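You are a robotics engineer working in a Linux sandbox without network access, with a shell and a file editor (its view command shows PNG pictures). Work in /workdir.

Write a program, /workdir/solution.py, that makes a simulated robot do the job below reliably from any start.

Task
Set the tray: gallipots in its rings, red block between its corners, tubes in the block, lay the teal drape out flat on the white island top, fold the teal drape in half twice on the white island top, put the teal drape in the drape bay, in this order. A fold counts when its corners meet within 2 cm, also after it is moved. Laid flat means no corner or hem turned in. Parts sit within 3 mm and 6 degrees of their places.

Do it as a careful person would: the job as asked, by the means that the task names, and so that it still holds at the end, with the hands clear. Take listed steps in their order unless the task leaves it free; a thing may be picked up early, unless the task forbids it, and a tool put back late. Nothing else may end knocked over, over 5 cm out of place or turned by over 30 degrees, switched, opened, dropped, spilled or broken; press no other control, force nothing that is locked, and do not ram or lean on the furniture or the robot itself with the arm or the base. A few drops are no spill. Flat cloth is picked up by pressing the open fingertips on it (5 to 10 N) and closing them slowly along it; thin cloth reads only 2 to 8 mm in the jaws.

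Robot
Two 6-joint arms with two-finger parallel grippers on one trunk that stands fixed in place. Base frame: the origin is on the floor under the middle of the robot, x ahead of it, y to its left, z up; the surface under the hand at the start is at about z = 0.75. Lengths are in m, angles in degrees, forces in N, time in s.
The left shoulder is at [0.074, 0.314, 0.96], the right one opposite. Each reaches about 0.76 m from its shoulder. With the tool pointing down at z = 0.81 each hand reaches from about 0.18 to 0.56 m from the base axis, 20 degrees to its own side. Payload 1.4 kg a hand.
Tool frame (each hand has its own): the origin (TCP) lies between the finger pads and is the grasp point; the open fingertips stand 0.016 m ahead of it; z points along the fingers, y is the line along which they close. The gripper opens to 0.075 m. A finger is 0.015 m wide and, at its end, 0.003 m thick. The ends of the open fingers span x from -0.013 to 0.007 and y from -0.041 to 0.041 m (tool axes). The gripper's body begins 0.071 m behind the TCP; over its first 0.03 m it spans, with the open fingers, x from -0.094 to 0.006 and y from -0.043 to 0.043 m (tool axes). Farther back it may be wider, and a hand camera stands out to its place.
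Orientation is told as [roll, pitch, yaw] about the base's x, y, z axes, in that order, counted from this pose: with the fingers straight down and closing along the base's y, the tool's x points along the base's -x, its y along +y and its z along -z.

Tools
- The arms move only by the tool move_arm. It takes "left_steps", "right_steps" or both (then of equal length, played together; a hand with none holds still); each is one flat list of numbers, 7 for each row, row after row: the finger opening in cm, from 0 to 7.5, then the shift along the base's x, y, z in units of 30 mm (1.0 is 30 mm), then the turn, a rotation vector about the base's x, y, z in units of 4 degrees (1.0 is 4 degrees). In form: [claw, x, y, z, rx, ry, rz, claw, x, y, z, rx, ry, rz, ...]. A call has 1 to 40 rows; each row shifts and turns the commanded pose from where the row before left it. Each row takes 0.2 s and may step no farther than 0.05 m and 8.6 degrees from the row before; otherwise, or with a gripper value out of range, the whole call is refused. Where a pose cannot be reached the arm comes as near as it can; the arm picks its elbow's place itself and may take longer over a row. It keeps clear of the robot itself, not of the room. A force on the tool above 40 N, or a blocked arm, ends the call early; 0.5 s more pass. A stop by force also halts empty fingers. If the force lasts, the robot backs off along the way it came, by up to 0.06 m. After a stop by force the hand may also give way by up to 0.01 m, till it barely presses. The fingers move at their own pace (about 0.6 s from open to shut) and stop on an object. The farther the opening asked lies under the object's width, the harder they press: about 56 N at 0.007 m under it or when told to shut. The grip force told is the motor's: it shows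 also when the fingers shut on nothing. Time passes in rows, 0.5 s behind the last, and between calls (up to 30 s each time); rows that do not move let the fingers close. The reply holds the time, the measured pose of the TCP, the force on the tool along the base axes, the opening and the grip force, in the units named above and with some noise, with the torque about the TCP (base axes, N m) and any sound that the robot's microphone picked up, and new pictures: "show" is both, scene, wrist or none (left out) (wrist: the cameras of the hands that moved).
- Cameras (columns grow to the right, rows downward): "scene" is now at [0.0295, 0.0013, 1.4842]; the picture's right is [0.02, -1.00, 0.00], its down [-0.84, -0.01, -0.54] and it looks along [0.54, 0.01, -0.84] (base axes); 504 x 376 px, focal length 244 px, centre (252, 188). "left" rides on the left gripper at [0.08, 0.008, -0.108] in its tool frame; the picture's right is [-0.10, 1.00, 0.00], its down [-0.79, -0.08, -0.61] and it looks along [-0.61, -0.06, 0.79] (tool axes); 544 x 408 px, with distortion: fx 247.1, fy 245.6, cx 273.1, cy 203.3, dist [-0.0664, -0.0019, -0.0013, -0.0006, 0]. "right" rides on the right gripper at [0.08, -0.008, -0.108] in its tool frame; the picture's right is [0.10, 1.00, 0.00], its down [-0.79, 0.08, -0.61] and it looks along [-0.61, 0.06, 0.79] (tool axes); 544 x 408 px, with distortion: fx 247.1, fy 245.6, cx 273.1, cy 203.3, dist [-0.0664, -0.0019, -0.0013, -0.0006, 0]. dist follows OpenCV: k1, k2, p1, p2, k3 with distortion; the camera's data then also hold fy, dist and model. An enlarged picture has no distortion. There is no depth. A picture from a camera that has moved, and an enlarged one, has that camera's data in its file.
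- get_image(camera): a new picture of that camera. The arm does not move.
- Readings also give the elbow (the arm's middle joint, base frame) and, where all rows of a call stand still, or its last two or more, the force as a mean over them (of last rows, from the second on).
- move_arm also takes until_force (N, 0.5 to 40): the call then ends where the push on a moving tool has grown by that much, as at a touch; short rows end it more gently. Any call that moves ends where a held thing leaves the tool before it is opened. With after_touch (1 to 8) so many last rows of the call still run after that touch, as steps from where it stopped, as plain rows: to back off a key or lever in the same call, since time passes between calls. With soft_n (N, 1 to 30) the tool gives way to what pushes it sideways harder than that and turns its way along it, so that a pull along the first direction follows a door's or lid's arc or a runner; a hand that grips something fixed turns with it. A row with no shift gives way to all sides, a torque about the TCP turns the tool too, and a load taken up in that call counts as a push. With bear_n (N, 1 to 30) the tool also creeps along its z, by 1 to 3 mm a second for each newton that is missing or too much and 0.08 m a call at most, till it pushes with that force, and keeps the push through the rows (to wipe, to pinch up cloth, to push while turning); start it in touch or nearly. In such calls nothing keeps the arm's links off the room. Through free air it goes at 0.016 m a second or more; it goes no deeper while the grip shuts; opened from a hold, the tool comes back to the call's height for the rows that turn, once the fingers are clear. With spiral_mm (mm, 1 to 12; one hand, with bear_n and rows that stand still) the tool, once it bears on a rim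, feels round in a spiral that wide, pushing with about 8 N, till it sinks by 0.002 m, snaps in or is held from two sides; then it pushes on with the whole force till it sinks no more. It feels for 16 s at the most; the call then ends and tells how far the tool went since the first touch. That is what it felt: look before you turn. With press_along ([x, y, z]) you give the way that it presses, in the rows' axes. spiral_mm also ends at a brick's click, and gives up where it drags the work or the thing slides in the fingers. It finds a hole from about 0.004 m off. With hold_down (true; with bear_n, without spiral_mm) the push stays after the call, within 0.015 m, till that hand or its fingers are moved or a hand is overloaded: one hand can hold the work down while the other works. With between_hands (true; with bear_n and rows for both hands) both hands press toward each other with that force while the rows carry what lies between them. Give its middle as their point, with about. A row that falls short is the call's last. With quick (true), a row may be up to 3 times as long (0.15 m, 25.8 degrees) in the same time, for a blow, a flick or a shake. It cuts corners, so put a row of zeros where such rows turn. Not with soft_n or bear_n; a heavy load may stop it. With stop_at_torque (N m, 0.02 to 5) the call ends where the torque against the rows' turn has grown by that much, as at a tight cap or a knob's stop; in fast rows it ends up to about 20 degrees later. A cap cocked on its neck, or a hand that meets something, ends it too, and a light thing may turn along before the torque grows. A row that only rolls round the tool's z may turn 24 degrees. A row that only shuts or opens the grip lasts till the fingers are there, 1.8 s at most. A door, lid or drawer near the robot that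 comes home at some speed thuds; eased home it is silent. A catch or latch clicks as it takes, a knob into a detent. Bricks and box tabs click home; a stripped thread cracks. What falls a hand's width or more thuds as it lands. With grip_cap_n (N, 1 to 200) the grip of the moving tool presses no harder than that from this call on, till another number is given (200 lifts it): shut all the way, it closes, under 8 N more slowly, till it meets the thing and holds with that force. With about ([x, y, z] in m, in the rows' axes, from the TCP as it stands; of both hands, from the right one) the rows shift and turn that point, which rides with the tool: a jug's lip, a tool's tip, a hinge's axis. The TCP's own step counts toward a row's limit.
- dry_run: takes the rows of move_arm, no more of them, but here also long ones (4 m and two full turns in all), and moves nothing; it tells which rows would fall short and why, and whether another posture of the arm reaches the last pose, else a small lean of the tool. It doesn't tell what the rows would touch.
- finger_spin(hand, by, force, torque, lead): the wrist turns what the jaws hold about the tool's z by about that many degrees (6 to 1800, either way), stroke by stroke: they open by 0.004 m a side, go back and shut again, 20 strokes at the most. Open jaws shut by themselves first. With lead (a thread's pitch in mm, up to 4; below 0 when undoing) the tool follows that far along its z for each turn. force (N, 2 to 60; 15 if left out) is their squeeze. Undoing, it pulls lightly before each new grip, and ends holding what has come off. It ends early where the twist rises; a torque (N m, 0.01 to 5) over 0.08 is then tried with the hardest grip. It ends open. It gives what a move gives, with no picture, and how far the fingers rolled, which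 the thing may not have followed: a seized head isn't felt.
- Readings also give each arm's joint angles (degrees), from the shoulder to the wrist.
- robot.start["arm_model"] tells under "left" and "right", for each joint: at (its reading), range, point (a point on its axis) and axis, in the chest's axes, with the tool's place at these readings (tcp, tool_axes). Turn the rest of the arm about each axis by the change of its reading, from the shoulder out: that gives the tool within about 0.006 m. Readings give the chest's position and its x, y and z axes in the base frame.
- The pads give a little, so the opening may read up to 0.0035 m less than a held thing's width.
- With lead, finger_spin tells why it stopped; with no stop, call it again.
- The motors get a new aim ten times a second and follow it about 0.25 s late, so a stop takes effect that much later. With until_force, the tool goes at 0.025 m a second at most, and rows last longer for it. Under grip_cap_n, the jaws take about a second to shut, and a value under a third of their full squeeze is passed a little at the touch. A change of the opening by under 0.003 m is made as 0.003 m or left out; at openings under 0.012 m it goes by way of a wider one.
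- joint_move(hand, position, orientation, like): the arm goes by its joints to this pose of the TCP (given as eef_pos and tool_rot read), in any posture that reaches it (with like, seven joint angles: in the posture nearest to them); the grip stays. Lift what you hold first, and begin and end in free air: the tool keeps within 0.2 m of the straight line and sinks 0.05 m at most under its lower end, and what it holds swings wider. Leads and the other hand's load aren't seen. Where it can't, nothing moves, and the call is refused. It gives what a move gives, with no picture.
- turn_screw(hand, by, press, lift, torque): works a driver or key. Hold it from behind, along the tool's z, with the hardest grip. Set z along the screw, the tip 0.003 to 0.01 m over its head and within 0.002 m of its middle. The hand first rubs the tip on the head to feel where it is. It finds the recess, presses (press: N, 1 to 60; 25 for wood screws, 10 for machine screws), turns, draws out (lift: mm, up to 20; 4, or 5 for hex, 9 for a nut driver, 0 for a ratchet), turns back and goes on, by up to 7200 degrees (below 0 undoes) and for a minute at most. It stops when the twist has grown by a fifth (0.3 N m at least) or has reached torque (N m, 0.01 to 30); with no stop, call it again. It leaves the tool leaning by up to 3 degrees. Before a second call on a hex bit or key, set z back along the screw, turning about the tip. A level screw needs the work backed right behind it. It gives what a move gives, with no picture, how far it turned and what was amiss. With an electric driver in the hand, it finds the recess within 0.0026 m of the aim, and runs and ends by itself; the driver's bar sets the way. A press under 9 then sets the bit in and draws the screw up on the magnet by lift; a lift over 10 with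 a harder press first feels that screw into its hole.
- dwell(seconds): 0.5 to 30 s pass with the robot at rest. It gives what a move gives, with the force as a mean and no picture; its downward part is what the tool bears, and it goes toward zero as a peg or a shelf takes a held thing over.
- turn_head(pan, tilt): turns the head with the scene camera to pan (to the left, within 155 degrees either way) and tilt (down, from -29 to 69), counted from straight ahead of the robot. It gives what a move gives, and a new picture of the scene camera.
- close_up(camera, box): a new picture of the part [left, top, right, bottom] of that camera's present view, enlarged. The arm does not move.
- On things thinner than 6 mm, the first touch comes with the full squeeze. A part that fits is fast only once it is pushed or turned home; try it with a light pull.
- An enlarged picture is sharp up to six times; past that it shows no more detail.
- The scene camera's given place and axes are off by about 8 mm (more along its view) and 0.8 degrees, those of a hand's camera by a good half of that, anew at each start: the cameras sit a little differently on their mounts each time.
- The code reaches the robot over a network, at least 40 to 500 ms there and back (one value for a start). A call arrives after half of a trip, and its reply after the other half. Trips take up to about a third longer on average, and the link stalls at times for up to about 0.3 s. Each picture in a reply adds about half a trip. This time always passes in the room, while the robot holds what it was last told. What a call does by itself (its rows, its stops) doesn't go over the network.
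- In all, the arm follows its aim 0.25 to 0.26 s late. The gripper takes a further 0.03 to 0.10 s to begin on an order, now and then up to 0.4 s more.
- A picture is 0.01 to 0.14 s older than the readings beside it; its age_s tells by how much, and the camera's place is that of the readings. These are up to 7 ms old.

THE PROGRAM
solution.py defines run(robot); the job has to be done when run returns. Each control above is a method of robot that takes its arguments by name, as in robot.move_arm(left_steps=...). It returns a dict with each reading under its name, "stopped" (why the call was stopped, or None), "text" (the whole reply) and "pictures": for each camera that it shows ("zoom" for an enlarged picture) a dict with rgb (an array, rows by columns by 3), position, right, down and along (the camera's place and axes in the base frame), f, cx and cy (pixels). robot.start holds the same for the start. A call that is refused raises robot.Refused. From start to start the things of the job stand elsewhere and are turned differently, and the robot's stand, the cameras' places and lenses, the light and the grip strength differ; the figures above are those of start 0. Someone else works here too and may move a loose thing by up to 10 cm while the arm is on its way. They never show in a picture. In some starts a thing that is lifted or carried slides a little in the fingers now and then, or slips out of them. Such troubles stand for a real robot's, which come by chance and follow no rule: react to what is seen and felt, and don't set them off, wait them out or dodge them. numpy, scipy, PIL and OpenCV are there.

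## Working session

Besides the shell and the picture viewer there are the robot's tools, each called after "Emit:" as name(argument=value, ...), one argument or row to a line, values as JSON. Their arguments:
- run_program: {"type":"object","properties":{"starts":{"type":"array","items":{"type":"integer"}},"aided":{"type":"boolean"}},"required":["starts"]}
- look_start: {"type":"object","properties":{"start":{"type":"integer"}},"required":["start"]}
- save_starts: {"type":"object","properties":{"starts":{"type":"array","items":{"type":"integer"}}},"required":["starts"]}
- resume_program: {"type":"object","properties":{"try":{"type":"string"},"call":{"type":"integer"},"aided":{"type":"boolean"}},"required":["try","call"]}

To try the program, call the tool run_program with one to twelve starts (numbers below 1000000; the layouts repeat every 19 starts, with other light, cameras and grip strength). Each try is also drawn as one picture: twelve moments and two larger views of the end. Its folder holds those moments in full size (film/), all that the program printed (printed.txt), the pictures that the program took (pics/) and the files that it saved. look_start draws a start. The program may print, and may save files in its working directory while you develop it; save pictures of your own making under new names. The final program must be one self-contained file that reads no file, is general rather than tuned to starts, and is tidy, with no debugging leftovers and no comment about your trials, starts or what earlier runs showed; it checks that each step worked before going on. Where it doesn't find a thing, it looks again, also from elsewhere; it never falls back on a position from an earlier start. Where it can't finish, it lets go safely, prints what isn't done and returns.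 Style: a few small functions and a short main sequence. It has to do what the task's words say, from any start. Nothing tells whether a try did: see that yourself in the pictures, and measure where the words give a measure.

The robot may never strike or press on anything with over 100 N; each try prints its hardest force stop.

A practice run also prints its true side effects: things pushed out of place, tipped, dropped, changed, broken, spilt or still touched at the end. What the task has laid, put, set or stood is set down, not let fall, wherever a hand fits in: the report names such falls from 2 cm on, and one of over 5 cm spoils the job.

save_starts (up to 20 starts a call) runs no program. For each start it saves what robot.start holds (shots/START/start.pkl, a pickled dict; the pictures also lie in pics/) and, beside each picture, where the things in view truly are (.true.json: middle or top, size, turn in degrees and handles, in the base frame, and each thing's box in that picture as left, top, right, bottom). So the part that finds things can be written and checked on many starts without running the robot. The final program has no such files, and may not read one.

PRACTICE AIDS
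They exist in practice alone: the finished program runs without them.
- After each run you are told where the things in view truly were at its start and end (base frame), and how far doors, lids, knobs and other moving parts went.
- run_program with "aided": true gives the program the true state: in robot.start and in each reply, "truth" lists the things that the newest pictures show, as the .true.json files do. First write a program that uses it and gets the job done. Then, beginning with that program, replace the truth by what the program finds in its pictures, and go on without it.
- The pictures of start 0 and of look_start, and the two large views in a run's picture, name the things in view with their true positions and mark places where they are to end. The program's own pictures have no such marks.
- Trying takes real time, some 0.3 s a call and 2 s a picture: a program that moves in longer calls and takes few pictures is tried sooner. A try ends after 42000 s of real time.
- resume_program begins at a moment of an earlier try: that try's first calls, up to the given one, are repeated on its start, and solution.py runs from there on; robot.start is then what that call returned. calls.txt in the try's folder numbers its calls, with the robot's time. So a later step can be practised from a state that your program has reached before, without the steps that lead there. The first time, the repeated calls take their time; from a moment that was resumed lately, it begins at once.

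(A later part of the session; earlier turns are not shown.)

```bash
cd /workdir && cat dev/p5_drape.py dev/p6_main.py; cat dev/d0.py; cat dev/e41.py; cat b.sh f.sh
```

```text
# ---------------------------------------------------------------- holding the drape by a hem

FINGER_END = 0.016
EMPTY = 0.0008                 # shut jaws that read less hold no cloth
TWO_LAYERS = (0.00205, 0.0036)  # what they read on two flat layers
BESIDE = 0.008                 # a hem is taken with one finger on it and one so far beside it
LEANS, ROLLS = np.arange(-36, 73, 6), np.arange(-42, 91, 6)
LOW_TILTS = [(lean, roll) for lean in range(0, 37, 6) for roll in (54, 48, 42)]


class Hold:
    """A hand's place on a hem, so far along it from a corner; `inward` points across the hem into the cloth."""

    def __init__(self, arm, corner, along, reach, inward, yaw=-90, lean=0):
        self.arm, self.corner, self.along, self.reach, self.inward = arm, corner, along, reach, inward
        self.yaw, self.lean, self.roll = yaw, lean, 0

    @property
    def tip(self):
        return placed(self.arm.pose, [0, 0, FINGER_END])

    def pose(self, tip, lean, roll):
        """The tool's pose, leaning along the hem and rolled inwards about it, with the fingertips there."""
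        upright = hand_pose(tip, heading(self.inward) + self.yaw, lean)
        axes = turn(np.cross(self.inward, UP) * np.radians(roll)) @ upright[:3, :3]
        return frame(tip - axes @ [0, 0, FINGER_END], axes)

    def place(self, corner):
        """Where the fingertips belong when the corner lies there."""
        return level(corner + (self.along + self.inward) * self.reach, TOP)

    def sight(self, view, doubt):
        """Finds the corner, and the hand's place on the hem, in a picture; tells whether both show."""
        points = teal_outline(view)
        corner = sight_corner(points, self.corner, self.along, self.inward, doubt) if self.reach else self.corner
        hem = None if corner is None else sight_hem(points, corner + self.along * self.reach, self.inward)
        if hem is not None:
            self.corner, self.hem = corner, level(hem, TOP)
        return hem is not None

    def ease(self, tips, roll, other, rolls=ROLLS, force=0):
        """The lean and roll nearest to the wanted ones that reach these places at ease beside the other arm."""
        best = (np.inf, None)
        for cost, *tilt in sorted((1.5 * abs(a - self.lean) + abs(b - roll), a, b) for a in LEANS for b in rolls):
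            if cost >= best[0]:
                break
            for tip in tips:
                cost += self.arm.strain(self.pose(tip, *tilt), other, force) / len(tips) if cost < best[0] else 0
            best = min(best, (cost, tilt), key=lambda option: option[0])
        if best[1] is None:
            raise Failed(f"the drape is out of the {self.arm.side} arm's reach")
        return best[1]


def look_at_hem(rig, hold, tilt):
    """Brings the hand over its place on the hem, and returns a picture that shows the corner."""
    arm = hold.arm
    for back, doubt in ((0.07, 0.04), (0.15, 0.12), (0.07, 0.04), (0.11, 0.04), (0.15, 0.04)):
        tip = level(hold.corner + hold.along * hold.reach + hold.inward * 0.01, TOP)
        away = unit(UP * 0.4 - hold.pose(tip, *hold.ease([tip], tilt, NO_BALLS))[:3, 2])
        over = tip + away * back
        rig.travel({arm: hold.pose(over, *hold.ease([tip + UP * 0.01, over], tilt, rig.hull_beside(arm)))})
        view = rig.look(arm)
        if hold.sight(view, doubt) and doubt < 0.05:
            return view
    raise Slipped("the drape's hem was not where it had been seen")


def scoop(rig, hold):
    """Presses one fingertip on the cloth and sweeps the hem up against it with the other."""
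    arm, force = hold.arm, 10
    for bite in (0.035, 0.038, 0.041, 0.044):
        arm.opening = opening = bite + BESIDE
        widths = np.r_[np.arange(opening, 0.0115, -0.005), 0]
        tilts = np.degrees(0.0006 / np.maximum(widths, 0.02))
        view = look_at_hem(rig, hold, tilts[0])
        for _ in range(4):
            tip = hold.hem + hold.inward * (bite - opening / 2)
            lean, _ = hold.ease([tip, tip + hold.inward * opening / 2], tilts[0], rig.hull_beside(arm), tilts[:1], force)
            lower = rig.press(arm, hold.pose(tip, lean, tilts[0]), force)
            view.refresh()
            hold.sight(view, 0.04)
            off = (hold.tip - hold.hem) @ hold.inward + opening / 2 - bite
            log('NOTE press', arm.side, round(lower, 4), 'lean', lean, 'off', round(off, 4), 'J3', round(np.degrees(arm.angles[2])))
            if abs(lower) < 0.004 and abs(off) < 0.004:
                break
        inner = level(hold.tip + hold.inward * opening / 2, TOP)
        poses = [hold.pose(inner - hold.inward * max(width, 0.003) / 2, lean, tilt) for width, tilt in zip(widths, tilts)]
        if rig.play({arm: arm.aims(poses[1:], -force * UP)}, {arm: widths[1:]}):
            rig.grip([arm], 0)
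        poses = [shifted(pose, UP * 0.012) for pose in poses]
        rig.move({arm: poses[-1:]}, speed=0.05, learn=False)
        hold.taken = (inner - hold.hem) @ hold.inward
        log('NOTE scoop', arm.side, arm.width, 'taken', round(hold.taken, 4), 'reach', round((inner - hold.corner) @ hold.along, 4))
        if arm.width > EMPTY:
            hold.reach, hold.start, hold.lean = (inner - hold.corner) @ hold.along, inner, lean
            return
        rig.play({arm: arm.aims(poses[::-1], np.zeros(3))}, {arm: widths[::-1]})
        rig.move({arm: [shifted(poses[0], UP * 0.04)]})
    raise Failed("the drape's hem could not be picked up")


def gather(rig, hold, slant):
    """Sets a fingertip on the table on either side of a corner, and shuts them on all its layers."""
    arm, force = hold.arm, 9
    for hold.reach in hold.reach + np.array([0, 0.003, 0.006]):
        arm.opening, hold.lean = min(OPEN, 3 * hold.reach + 0.022), 6
        view, hold.lean = look_at_hem(rig, hold, 0), slant
        for _ in range(4):
            lean, _ = hold.ease([hold.place(hold.corner)], 0, rig.hull_beside(arm), [0], force)
            lower = rig.press(arm, hold.pose(hold.place(hold.corner), lean, 0), force)
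            view.refresh()
            hold.sight(view, 0.04)
            if max(abs(lower), apart(hold.tip, hold.place(hold.corner))) < 0.004:
                break
        pose, hold.start = hold.pose(level(hold.tip, TOP), lean, 0), level(hold.tip, TOP)
        widths = np.r_[np.arange(arm.opening - 0.008, 0.0115, -0.008), 0]
        if rig.play({arm: arm.aims([pose] * len(widths), -force * UP)}, {arm: widths}):
            rig.grip([arm], 0)
        log('NOTE key gather', arm.side[0], arm.width, 'lean', lean, ((hold.tip - hold.corner) @ np.c_[hold.inward, hold.along] * 1000).round())
        taken = (hold.tip - hold.corner) @ (hold.inward + hold.along) / 2
        rig.move({arm: [shifted(pose, UP * 0.012)]}, speed=0.05, learn=False)
        if arm.width > EMPTY:
            hold.reach, hold.taken, hold.lean = taken, taken, lean
            return
        rig.grip([arm], OPEN)
        rig.move({arm: [shifted(pose, UP * 0.05)]})
    raise Failed("the drape's corner could not be picked up")


def lower_finger(hold, tilt, along, inward, up, opening=OPEN):
    """The pose of the rolled hand that has its lower fingertip so far along, inwards and up from the corner."""
    across = hold.inward * np.cos(np.radians(tilt[1])) + UP * np.sin(np.radians(tilt[1]))
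    tip = level(hold.corner, TOP + up) + hold.along * along + hold.inward * inward
    return hold.pose(tip + across * (opening / 2 + 0.003), *tilt)


def easiest_tilt(rig, hold, steps):
    """The least strain with which the lower finger takes these steps, and the lean and roll for it."""
    other = rig.hull_beside(hold.arm) - [0, 0, 0, 0.005]
    return min((max(hold.arm.strain(lower_finger(hold, tilt, *step), other) for step in steps)
                + 0.1 * abs(tilt[0] - 24) - tilt[1], tilt) for tilt in LOW_TILTS)


def face_corner(rig, hold, last_step):
    """Sets the lower finger on the top in front of the corner, and finds the corner from there."""
    arm, points, beside = hold.arm, survey_drape(rig), (0.01, -0.028)
    arm.opening, hold.corner = OPEN, points[(points @ (hold.along + hold.inward)).argmin()]
    _, tilt = easiest_tilt(rig, hold, [(*beside, 0), last_step])
    log('PEEK', _N[0]); log('NOTE trace', arm.side[0], tilt, mm(hold.corner[:2]))
    rig.travel({arm: lower_finger(hold, tilt, *beside, 0.05)})
    rig.feel_top(arm, lower_finger(hold, tilt, *beside, 0), 4)
    seen = sight_corner(teal_outline(rig.look(arm)), hold.corner, hold.along, hold.inward, 0.05)
    hold.corner = hold.corner if seen is None else seen


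def slip_under(rig, hold, holder, depth, space):
    """Slips the lower finger under the hem beside the hand that holds it up; tells whether cloth covers it now."""
    arm, (far, aside) = hold.arm, (holder.tip - hold.corner) @ np.c_[hold.along, hold.inward]
    ways = []
    for along in far - space - np.array([0, 0.006, 0.015, 0.025, 0.035]):
        hem = (aside - holder.taken) * along / far
        steps = [(along, hem - 0.028, 0.015), (along, hem - 0.01, 0.006), (along, hem + depth + 0.004, 0.006)]
        strain, tilt = easiest_tilt(rig, hold, steps)
        ways.append((strain - 1500 * along, tilt, steps))
    _, tilt, steps = min(ways)
    hold.lean, hold.roll = tilt
    log('NOTE trace in', mm([far, aside, far - steps[0][0]]), tilt)
    if rig.move({arm: [shifted(arm.pose, UP * 0.015), *(lower_finger(hold, tilt, *step) for step in steps)]}, 0.08, learn=False):
        return False
    view = rig.look(arm)
    log('PEEKE', _N[0])
    finger = [[(0, np.copysign(y, -arm.pose[2, 1]), 0.008) for y in np.linspace(0.035, 0.045, 11)]]
    return view.sample(teal_mask(view).astype(np.float32), placed(arm.pose, finger)).min() > 0.5


def raised(hold, height):
    """Where a hand holds its corner up so that the hem slopes down to the other corner."""
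    return hold.start + hold.along * height ** 2 / 0.2 + UP * height


def run_to_corner(rig, hold, steps):
    """Runs the lower finger along under the hem, and shuts the jaws on the corner; tells whether they hold two layers."""
    arm, (_, tilt) = hold.arm, easiest_tilt(rig, hold, [steps[0], steps[-1]])
    halfway = lower_finger(hold, np.mean([tilt, (hold.lean, hold.roll)], 0), 0.06, steps[0][1] + 0.006, 0.001)
    poses, (hold.lean, hold.roll) = [lower_finger(hold, tilt, *step) for step in steps], tilt
    if rig.move({arm: [halfway, poses[0]]}, speed=0.05, push=-1.5 * UP):
        return False
    log(TRUTH and log('PEEKC', rig.look(arm).n) or None)
    if rig.play({arm: arm.aims(poses, np.zeros(3))}, {arm: [step[3] for step in steps]}):
        rig.grip([arm], 0)
    log('NOTE key traced', arm.side[0], arm.width); peek(rig, arm); pairs(rig, 't')
    return TWO_LAYERS[0] < arm.width < TWO_LAYERS[1]


def take_corner(rig, hold, holder, lift, space):
    """Takes a corner by its faces, while the other hand holds the hem up so high and so far from where the finger enters."""
    for height, depth in ((lift, 0.028), (lift + 0.008, 0.032)):
        steps = [(0.02, depth, 0.007 * (1 - width / OPEN), width) for width in (*np.arange(OPEN, 0.012, -0.01), 0)]
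        carry(rig, {holder: [raised(holder, height)]}, speed=0.08)
        face_corner(rig, hold, steps[-1])
        if slip_under(rig, hold, holder, depth, space) and run_to_corner(rig, hold, steps):
            hold.reach, hold.taken, hold.start = 0.023, 0.014, level(hold.tip, TOP)
            return
        log('NOTE key missed')
        hold.arm.opening = max(hold.arm.opening, 0.02)
        carry(rig, {hold: hold.tip + np.array([[0, 0.005], [0.045, 0.01], [0.045, 0.07]]) @ [-hold.inward, UP]}, speed=0.06)
        rest(rig, [hold.arm])
    raise Slipped("the drape's corner could not be taken between the fingers")


def carry(rig, ways, tilts=None, speed=0.12, push=(0, 0, 0)):
    """Takes the fingertips of each hold through its points, all in step; tilts holds yaw, lean and roll for each."""
    last, paths = {hold: hold.tip for hold in ways}, {hold.arm: [] for hold in ways}
    hulls = {arm: arm.hull(arm.angles + arm.offsets) for arm in rig.arms}
    for index, ends in enumerate(zip(*ways.values())):
        count = int(max(np.linalg.norm(end - last[hold]) for hold, end in zip(ways, ends)) / (0.6 * speed)) + 1
        for hold, tilt in zip(ways, np.broadcast_to(tilts[index], (2, 3)) if tilts else []):
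            hold.yaw, hold.lean, hold.roll = tilt
        for tips in np.linspace(list(last.values()), ends, count + 1)[1:]:
            for hold, tip in zip(ways, tips):
                arm, other = hold.arm, hulls[rig.other(hold.arm)]
                pose = hold.pose(tip, *hold.ease([tip], hold.roll, other))
                paths[arm].append(pose)
                hulls[arm] = arm.hull(arm.solve(pose)[0] + arm.offsets)
        last = dict(zip(ways, ends))
    if rig.move(paths, speed=speed, push=push) or any(hold.arm.opening == 0 and hold.arm.width < EMPTY for hold in ways):
        raise Slipped("the drape slipped out of the fingers")


def let_go(rig, ends, opening=0.06, stroke=()):
    """Opens the fingers at these places just over the top, so that the hem unrolls, and withdraws by way of a stroke."""
    rig.settle({hold.arm: shifted(hold.arm.pose, end - hold.tip) for hold, end in ends.items()}, 0.0015, 2)
    log(note_release(rig, ends))
    arms = [hold.arm for hold in ends]
    rig.grip(arms, opening, round(opening / 0.02))
    way = np.array([*stroke, (0.03, 0.09)] if stroke else [(0, 0.06), (0, 0.11)])
    carry(rig, {hold: level(hold.tip, TOP) + way @ [hold.inward, UP] for hold in ends}, speed=0.06 if stroke else 0.12)
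    rest(rig, arms)


def rest(rig, arms):
    for arm in arms[::-1]:
        rig.travel({arm: rest_pose(arm)})


# ---------------------------------------------------------------- sliding the drape under the fingertips

def touch_cloth(rig, arm, point, force, lean=0, opening=0.012, yaw=None):
    """Presses the fingertips on the cloth, and returns the hand's place."""
    tip = level(point, CLOTH)
    hold = Hold(arm, tip, toward(90), 0, toward(0), arm.bearing(tip) if yaw is None else yaw, lean)
    pose = hold.pose(tip, *hold.ease([tip, tip + UP * 0.04], 0, rig.hull_beside(arm), [0], force))
    arm.opening = opening
    rig.travel({arm: shifted(pose, UP * 0.04)})
    rig.feel_top(arm, pose, force)
    return hold


def lift_fingers(rig, holds):
    carry(rig, {hold: hold.tip + np.outer([0.012, 0.045], UP) for hold in holds}, speed=0.08)


def slide_cloth(rig, arm, point, shift):
    """Presses the fingertips on the cloth and slides it along."""
    hold = touch_cloth(rig, arm, point, 5)
    end, way = hold.tip + shift, unit(shift)
    for lead in (0, 1, 1):
        short = (end - hold.tip) @ way
        if short > 0.002:
            carry(rig, {hold: [end + way * short * lead]}, speed=0.04, push=5 * (0.5 * way - UP))
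    lift_fingers(rig, [hold])


# ---------------------------------------------------------------- spreading, folding and stowing the drape

def within_reach(rig):
    """The ends of the drape's near hem, after they have been pushed clear of the robot."""
< truncated lines 281-327 >
...ide - end) * 0.045, way * min(short - 0.004, 0.05))
    rest(rig, [rig.right])


def lay_flat(rig, tray):
    for _ in range(4):
        spread(rig, tray)
        for order in (1, -1, None):
            points = survey_drape(rig)
            log('PEEK', _N[0]); corners()
            if has_size(points, DRAPE, 0.015):
                log('NOTE key blunt', np.array(blunt_corners(points)).astype(int))
                if not any(blunt_corners(points)):
                    return
                break
            if order:
                log('NOTE key smooth', order)
                smooth(rig, four_corners(points)[::order])
    raise Failed("the drape would not lie flat")


def near_holds(rig, reach, yaw=-90):
    left, right, far_right, far_left = four_corners(survey_drape(rig))
    way = unit(far_left + far_right - left - right)
    across = np.cross(way, UP)
    return [Hold(*place, reach, way, yaw) for place in zip(rig.arms, (left, right), (across, -across))]


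def landing_places(free, leads):
    """Where the fingertips let go for the held corners to fall on the free ones."""
    return {hold: level(corner, TOP) + hold.along * (hold.reach + slack) - hold.inward * (hold.taken + lead)
            for (hold, corner), (slack, lead) in zip(free.items(), leads)}


def fold(rig, holds, length, far, tilts, leads, height):
    """Lifts the held corners till the far ones are drawn within reach, and turns them over; returns where to let go."""
    way, near = holds[0].inward, np.mean([hold.corner[0] for hold in holds])
    taken = np.mean([hold.taken for hold in holds])
    ahead, half, high = 0.25 - near - taken, length / 2 - 0.018 - taken, length + 0.325 - taken - far
    rise = np.outer([0, ahead, ahead, ahead + 0.03], way) + np.outer([0.06, half, high, half], UP)
    carry(rig, {hold: hold.start + hold.along * 0.003 + rise for hold in holds}, tilts[:4])
    free, seen = {hold: hold.corner + way * (far - near) for hold in holds}, set()
    for stages in ([], [(0.5, 0.7)], [(0.27, 0.5)]):
        if stages:
            carry(rig, {hold: end + half * np.array(stages) @ [-way, UP]
                        for hold, end in landing_places(free, leads).items()}, speed=0.1)
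        for hold in holds[::-1]:
            corner = sight_corner(teal_outline(rig.look(hold.arm)), free[hold], hold.along, -way, 0.06)
            log(note_free(hold, corner, free))
            if corner is not None:
                for other in set(holds) - seen - {hold}:
                    free[other] = free[other] + corner - free[hold]
                free[hold] = corner
                seen.add(hold)
    ends = {hold: end + UP * height for hold, end in landing_places(free, leads).items()}
    carry(rig, {hold: [end + (UP - way) * 0.02, end] for hold, end in ends.items()}, tilts[4:], 0.08)
    log(FREE.__setitem__(0, free))
    return ends


def check_size(rig, sides, fault):
    if not has_size(survey_drape(rig), sides, V('play', 0.025)):
        raise Failed(fault)


def flip_hem(rig, spot, way, clear):
    """Pins the cloth with one fingertip, and opens the other one along it to push a turned hem over."""
    arm, force, widths = rig.left if spot[1] > -0.08 else rig.right, 7, np.linspace(0.015, OPEN, 13)
    hold, tilts = Hold(arm, spot, np.cross(way, UP), 0, way), np.degrees(clear / widths)
    lean, _ = hold.ease([spot, spot + way * 0.06], tilts[-1], rig.hull_beside(arm), tilts[-1:], force)
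    poses = [hold.pose(level(spot, CLOTH) + way * width / 2, lean, tilt) for width, tilt in zip(widths, tilts)]
    arm.opening = widths[0]
    rig.travel({arm: shifted(poses[0], UP * 0.04)})
    rig.feel_top(arm, poses[0], force)
    rig.play({arm: arm.aims(poses[1:], -force * UP)}, {arm: widths[1:]})
    log(TRUTH and log('PEEKL', rig.look(arm).n) or None)
    carry(rig, {hold: level(hold.tip, CLOTH) + np.array([[0, 0.007], [0.02, 0.009], [0.02, 0.05]]) @ [way, UP]}, speed=0.05)
    rest(rig, [arm])


def unroll_hem(rig):
    """Turns the hem of the folded drape's upper half out, wherever it has stayed turned back."""
    for share, clear in ((30, 0.0015), (85, 0.0008), (50, 0.0003), (15, 0), (70, -0.0005), (30, -0.001), (None, None)):
        view, points = picture_drape(rig)
        corners = four_corners(points)
        lip, way = turned_hem(view, corners), unit([-1, -1, 1, 1] @ corners)
        if not len(lip):
            return
        log('NOTE key lip', len(lip)); log('PEEK', _N[0]); pairs(None, 'key')
        if share:
            asides, backs = ((lip - corners[3]) @ np.c_[np.cross(way, UP), -way]).T
            aside = np.percentile(asides, share, method="nearest")
            back = np.percentile(backs[np.abs(asides - aside) < 0.02], 85) + 0.028
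            flip_hem(rig, corners[3] + np.cross(way, UP) * np.clip(aside, 0.025, DRAPE[1] - 0.025) - way * back, way, clear)
    raise Failed("the drape's hem stays turned back")


def fold_once(rig, tray):
    holds = near_holds(rig, 0.015)
    for hold in holds[::-1]:
        scoop(rig, hold)
    tilts = [(-90, 0, 0)] * 4 + [[(-90, V('lean', 30), roll), (-90, 0, roll)] for roll in (-18, -30)]
    let_go(rig, fold(rig, holds, DRAPE[0], max(0.46, tray[0, 3] + 0.145), tilts, [(0.003, V('lead', 0.009)), (0.005, V('lead', 0.009) - 0.009)], V('height', 0.03)))
    unroll_hem(rig)
    check_size(rig, DRAPE / [2, 1], "the corners of the first fold do not meet")


def right_rim(tray):
    return placed(tray, TRAY_RIM)[:, 1].min()


def turn_strip(rig, tray):
    """Turns the folded drape to the right by a quarter, sliding it under the fingertips of both hands."""
    corners, rim = four_corners(survey_drape(rig)), right_rim(tray)
    knots = np.array([[*corners.mean(0)[:2], heading([1, -1, -1, 1] @ corners) - 90],
                      [0.43, rim - 0.232, -30], [0.47, rim - 0.21, -60], [0.5, rim - 0.165, -96]])
    path = np.vstack([knots[0], *(np.linspace(a, b, 4)[1:] for a, b in zip(knots, knots[1:]))])
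    lefts, rights = np.swapaxes([placed(upright(level(place, CLOTH), place[2]), [[-0.078, 0.03, 0], [0.06, -0.125, 0]])
                                 for place in path], 0, 1)
    left = touch_cloth(rig, rig.left, lefts[0], 4, 30, 0.004)
    right = touch_cloth(rig, rig.right, rights[0], 4, 12, 0.004, V('turn_yaw', 75))
    tilts = [[(left.yaw, 30, 0), (right.yaw + angle, 12, 0)] for angle in path[1:, 2] - path[0, 2]]
    carry(rig, {left: lefts[1:], right: rights[1:]}, tilts, 0.08, -4 * UP)
    lift_fingers(rig, [left, right])
    rest(rig, rig.arms)


def take_end(rig):
    """Takes both corners at the near end of the strip by their faces: each hand holds the end up for the other."""
    holds = left, right = near_holds(rig, 0.012, -45)
    corners, right.yaw = [hold.corner for hold in holds], 90
    gather(rig, left, V('slant', 30))
    carry(rig, {left: [raised(left, height) for height in (0.02, 0.035, 0.048)]}, [(-55, 42, 0), (-72, 42, 0), (-90, 48, 0)], 0.1)
    take_corner(rig, right, left, V('lift', 0.055), 0.04)
    carry(rig, {left: [raised(left, 0.035), raised(left, 0.012) - left.inward * 0.008],
                right: [raised(right, 0.025), raised(right, 0.04)]},
          [[(-70, 36, 0), (90, 36, 30)], [(-45, 30, 0), (90, 48, 6)]], 0.08)
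    let_go(rig, {left: left.tip}, 0.05)
    log(pairs(rig, 'g'))
    left.yaw = -90
    take_corner(rig, left, right, 0.044, 0.048)
    for hold, corner in zip(holds, corners):
        hold.corner, hold.start = corner, hold.place(corner)
    return holds


def fold_again(rig, tray):
    turn_strip(rig, tray)
    log(stage(rig, tray, 'turned'))
    fold_strip(rig, tray)


def fold_strip(rig, tray):
    corners = four_corners(survey_drape(rig))
    near, left = min(0.43, tray[0, 3] + 0.11), min(right_rim(tray) / 2 - 0.115, -0.11)
    slide_cloth(rig, rig.right, corners.mean(0), [near - corners[:2, 0].min(), left - corners[0, 1], 0])
    rest(rig, [rig.right])
    tilts = [[(-90, 24, roll), (90, 24, roll)] for roll in (24, 0, 0, 0, -24, -36)]
    ends = fold(rig, take_end(rig), DRAPE[1], 0.46, tilts, [(0.005, 0.028), (-0.004, 0.015)], 0.018)
    let_go(rig, ends, 0.04, [(0.02, 0.022), (0.035, 0.037)])
    check_size(rig, DRAPE[::-1] / 2, "the corners of the second fold do not meet")


def press_crease(rig):
    """Presses the open fingertips on the crease, all along it."""
    points = survey_drape(rig)
    left, right = four_corners(points)[:2]
    along, last = unit(right - left), apart(left, right) - OPEN - 0.016
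    for start in (0, 0.025, 0.05, last):
        spot = left + along * (start + OPEN / 2 + 0.008)
        edge = sight_hem(points, spot, np.cross(UP, along))
        spot = (spot if edge is None else edge) + np.cross(UP, along) * 0.008
        lift_fingers(rig, [touch_cloth(rig, rig.right, spot, 8, opening=OPEN, yaw=heading(along) + 90)])
    rest(rig, [rig.right])


def stow(rig, tray):
    """Slides the packet beside the bay, and draws it over the rim by the corner where its creases meet."""
    press_crease(rig)
    corners = four_corners(survey_drape(rig))
    slide_cloth(rig, rig.right, corners.mean(0), level(placed(tray, BAY + [-0.01, -0.2, 0]), CLOTH) - corners[0])
    rest(rig, [rig.right])
    hold = near_holds(rig, 0.018, -45)[0]
    gather(rig, hold, 42)
    path = placed(tray, BAY + [[0.035, -0.19, 0.04], [0.07, -0.125, 0.05], [0.045, -0.03, 0.04], [-0.002, 0.043, 0.03],
                               [-0.063, 0.09, 0.014]])
    carry(rig, {hold: path}, [(yaw, 24, 0) for yaw in (-58, -78, -74, -65, -54)], 0.08)
    let_go(rig, {hold: path[-1]})


# ---------------------------------------------------------------- the job

def give_up(rig):
    """Sets down whatever the hands hold, and takes them clear."""
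    holding = [arm for arm in rig.arms if arm.opening == 0 and arm.width > EMPTY]
    steps = [lambda: rig.move({arm: [shifted(arm.pose, UP * min(0, TOP + 0.03 - arm.point[2]))] for arm in holding}, speed=0.06),
             lambda: rig.grip(holding, OPEN)] * bool(holding)
    for step in steps + [lambda: withdraw(rig, rig.right), lambda: withdraw(rig, rig.left)]:
        try:
            step()
        except (Failed, rig.robot.Refused):
            for arm in rig.arms:
                arm.aim = arm.angles


JOB = [("set the tray", set_tray), ("lay the drape out flat", lay_flat), ("fold the drape in half", fold_once),
       ("fold it in half again", fold_again), ("put the drape in its bay", stow)]


def run(robot):
    rig, to_do = Rig(robot), list(JOB)
    try:
        tray = get_bearings(rig)
        while to_do:
            to_do[0][1](rig, tray)
            log(stage(rig, tray, to_do[0][1].__name__))
            del to_do[0]
    except (Failed, robot.Refused) as trouble:
        log(failed())
        give_up(rig)
        print(f"Stopped because {trouble}. Not done: {', '.join(name for name, _ in to_do)}.")
FREE=[None]; P={}
def V(name,default): return P.get(name,default)
NAMES={GALLIPOT:'steel gallipot',BLOCK:'red tube block',TUBE:'flushing tube'}
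def check(part,tray,pose):
    if not TRUTH: return
    O=level(np.array(TRUTH['transfer tray'][0]['centre'])+[-0.1277,-0.0012,0],FLOOR); c=placed(np.linalg.inv(tray)@pose,UP*part.size[2]/2)
    if part is TUBE: O=np.array(TRUTH['red tube block'][0]['centre'])-UP*0.014-CORNERS
    t=min(TRUTH[NAMES[part]],key=lambda t:np.linalg.norm(t['centre']-O-c))
    log('NOTE    true-est',((t['centre']-O-c)*1000).round(1),'tilt',t['tilt'])
def failed():
    import traceback; e=sys.exc_info()[1]; log('NOTE FAILED',repr(e),[(fr.name,fr.lineno) for fr in traceback.extract_tb(e.__traceback__)])
def guarded(f):
    def run(robot):
        try: f(robot)
        except Exception: failed()
    return run
def mm(v): return (np.asarray(v)*1000).round().astype(int).tolist()
FOUR=((0,3),(1,3),(2,3)); TWO=((0,3),(1,2))
def pairs(rig,name,ps=TWO):
    if not TRUTH: return
    c=corners(rig); log('NOTE',name,[mm(c[a]-c[b]) for a,b in ps],'max',int(1000*max(np.linalg.norm(c[a]-c[b]) for a,b in (ps if len(ps)==2 else [(i,j) for i in range(4) for j in range(i)]))))
def note_free(hold,corner,free):
    if not TRUTH: return
    c=np.array(TRUTH['teal drape'][0]['own_corners']); true=c[np.linalg.norm(c-free[hold],axis=1).argmin()]
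    log('NOTE free',hold.arm.side,None if corner is None else (mm((corner-free[hold])[:2]),mm((corner-true)[:2])))
def note_release(rig,ends):
    if TRUTH: corners(rig)
    f=FREE[0]; FREE[0]=None
    log('NOTE release',[(mm(h.tip-(f[h] if f else 0)),'took',mm([h.taken,h.reach]),'z',h.arm.pose[:3,2].round(2).tolist(),'y',h.arm.pose[:3,1].round(2).tolist()) for h in ends])
def peek(rig,arm):
    if TRUTH: log('PEEKW',rig.zoom(placed(arm.pose,[[0,0.06,0.05],[0,-0.06,0.05],[0,0,-0.03]]),arm).n)
def hang(rig):
    if TRUTH:
        c=corners(rig); m=c[:2].mean(0); log('NOTE key hang',mm(c[:2,2]-TOP),'C',mm(c[2]-level(c[1],TOP)),'D',mm(c[3]-level(c[0],TOP))); log('PEEKH',_N[0])
def stage(rig,tray,name):
    ps=dict(lay_flat=((0,1),(3,2)),fold_once=TWO,turned=TWO,fold_again=FOUR,fold_strip=FOUR,stow=FOUR).get(name)
    if ps:
        if name=='stow': survey_drape(rig)
        if name!='turned' and name!='lay_flat': log('PEEK',_N[0])
        pairs(rig if name=='turned' else None,name,ps)
    dump(rig,name,tray=tray)
def set_tubes(rig,tray):
    for arm in rig.arms: arm.obstacles = np.vstack([rim_balls(tray), *(part.balls(tray @ frame(place)) for part, place in PLACES)]) + [0, 0, 0, 0.003]
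def resumed(robot):
    rig,st=restore(robot); return rig,st['tray'],st['name']
def chain(rig,tray,*steps):
    for f in steps: f(rig,tray); stage(rig,tray,f.__name__)
LAYOUTS={0: [0.434, -0.245], 1: [0.413, -0.225], 2: [0.353, -0.274], 3: [0.429, -0.178], 4: [0.443, -0.259], 5: [0.461, -0.187], 6: [0.432, -0.176], 7: [0.428, -0.198], 8: [0.418, -0.247], 9: [0.462, -0.344], 10: [0.485, -0.261], 11: [0.469, -0.171], 12: [0.436, -0.18], 13: [0.36, -0.146], 14: [0.379, -0.332], 15: [0.414, -0.339], 16: [0.407, -0.274], 17: [0.376, -0.252], 18: [0.411, -0.253]}
def layout(robot):
    c=np.array([t for t in robot.start['truth'] if t['name']=='teal drape'][0]['centre'][:2])
    return min(LAYOUTS,key=lambda k:np.linalg.norm(c-LAYOUTS[k]))
main=run; run=guarded(main)
P['play']=0.04
@guarded
def run(robot):
    if layout(robot)%2: P.update(stroke=[(0.02,0.019),(0.05,0.019),(0.06,0.03)])
    log('NOTE key V',len(P)); main(robot)
#!/bin/bash
# development build: parts + debug hooks + experiment
cd /workdir; cat dev/p[0-9]_*.py dev/dbg.py "$@" > solution.py; python3 -m py_compile solution.py && python3 tmp/undef.py solution.py && date
#!/bin/bash
# final build: parts without the development hooks
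cd /workdir; python3 - <<'PY'
import re,glob
s=''.join(open(f).read() for f in sorted(glob.glob('dev/p[0-9]_*.py')))
s=re.sub(r'^ *log\(.*\n','',s,flags=re.M)
s=re.sub(r"\bV\('\w+', ((?:[^()]|\([^()]*\))*)\)",r'\1',s)
s=re.sub(r'\n{4,}','\n\n\n',s)
open('solution.py','w').write(s)
PY
python3 -m py_compile solution.py && python3 tmp/undef.py solution.py x; wc solution.py
```

```bash
cd /workdir && sed -n 278,330p dev/p5_drape.py
```

```text
def within_reach(rig):
    """The ends of the drape's near hem, after they have been pushed clear of the robot."""
    for _ in range(3):
        left, right = near_hem(survey_drape(rig))
        across = unit(left - right)
        ends = [(rig.left, left, -across), (rig.right, right, across)]
        close = [(arm, end, along) for arm, end, along in ends if end[0] < 0.258]
        for arm, end, along in close:
            slide_cloth(rig, arm, end + np.cross(across, UP) * 0.05 + along * 0.05, toward(0) * (0.28 - end[0]))
            rest(rig, [arm])
        if not close:
            return left, right
    raise Failed("the drape's hem lies too near the robot")


def spread(rig, tray):
    """Lifts the drape by its near hem till it hangs free, swings it out and lays it down towards the robot."""
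    left, right = within_reach(rig)
    across = unit(left - right)
    inward = np.cross(across, UP)
    holds = [Hold(rig.left, left, -across, 0.015, inward), Hold(rig.right, right, across, 0.015, inward)]
    for hold in holds:
        scoop(rig, hold)
    high = DRAPE[0] - holds[0].taken + V('clear', 0.045)
    carry(rig, {hold: [hold.start + inward * 0.1 + UP * 0.17, hold.start + inward * 0.12 + UP * high] for hold in holds},
          [(-90, 0, 20), (-90, 0, 60)])
    rim = placed(tray, TRAY_RIM).min(0)
    corner = level([max(0.262, rim[0] - 0.017), rim[1] - 0.037], TOP)
    span, run = DRAPE[1] + 0.006 - holds[0].reach - holds[1].reach, 0.625 - corner[0]
    for hold in holds:
        hold.inward, hold.lean = toward(0), 0
    ends = {hold: corner + [hold.taken, -holds[0].reach - aside, 0] for hold, aside in zip(holds, (0, span))}
    carry(rig, {hold: [end + [run - 0.135, 0, high]] for hold, end in ends.items()}, [(-90, 0, 75)])
    rig.call("dwell", seconds=1.5)
    log(hang(rig))
    path = np.array([[run, 0, high], [run, 0, high - V('drop', 0.026)], [run, 0, high - 0.07], [run - 0.025, 0, run - 0.025],
                     [0.2, 0, 0.225], [0.04, 0, 0.07]])
    carry(rig, {hold: end + path for hold, end in ends.items()}, [(-90, 0, roll) for roll in (75, 75, 75, 70, 45, 36)], speed=0.23)
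    ends = {hold: end + [0.006, 0, 0.028] for hold, end in ends.items()}
    carry(rig, {hold: [end] for hold, end in ends.items()}, speed=0.08)
    let_go(rig, ends)


def smooth(rig, corners):
    """Draws the last two of the corners outwards where a ridge keeps a side short."""
    for other, end, beside in (corners[[0, 3, 2]], corners[[1, 2, 3]]):
        way, short = unit(end - other), DRAPE[0] - np.linalg.norm(end - other)
        if short > 0.012:
            slide_cloth(rig, rig.right, end - way * 0.06 + unit(beside - end) * 0.045, way * min(short - 0.004, 0.05))
    rest(rig, [rig.right])
```

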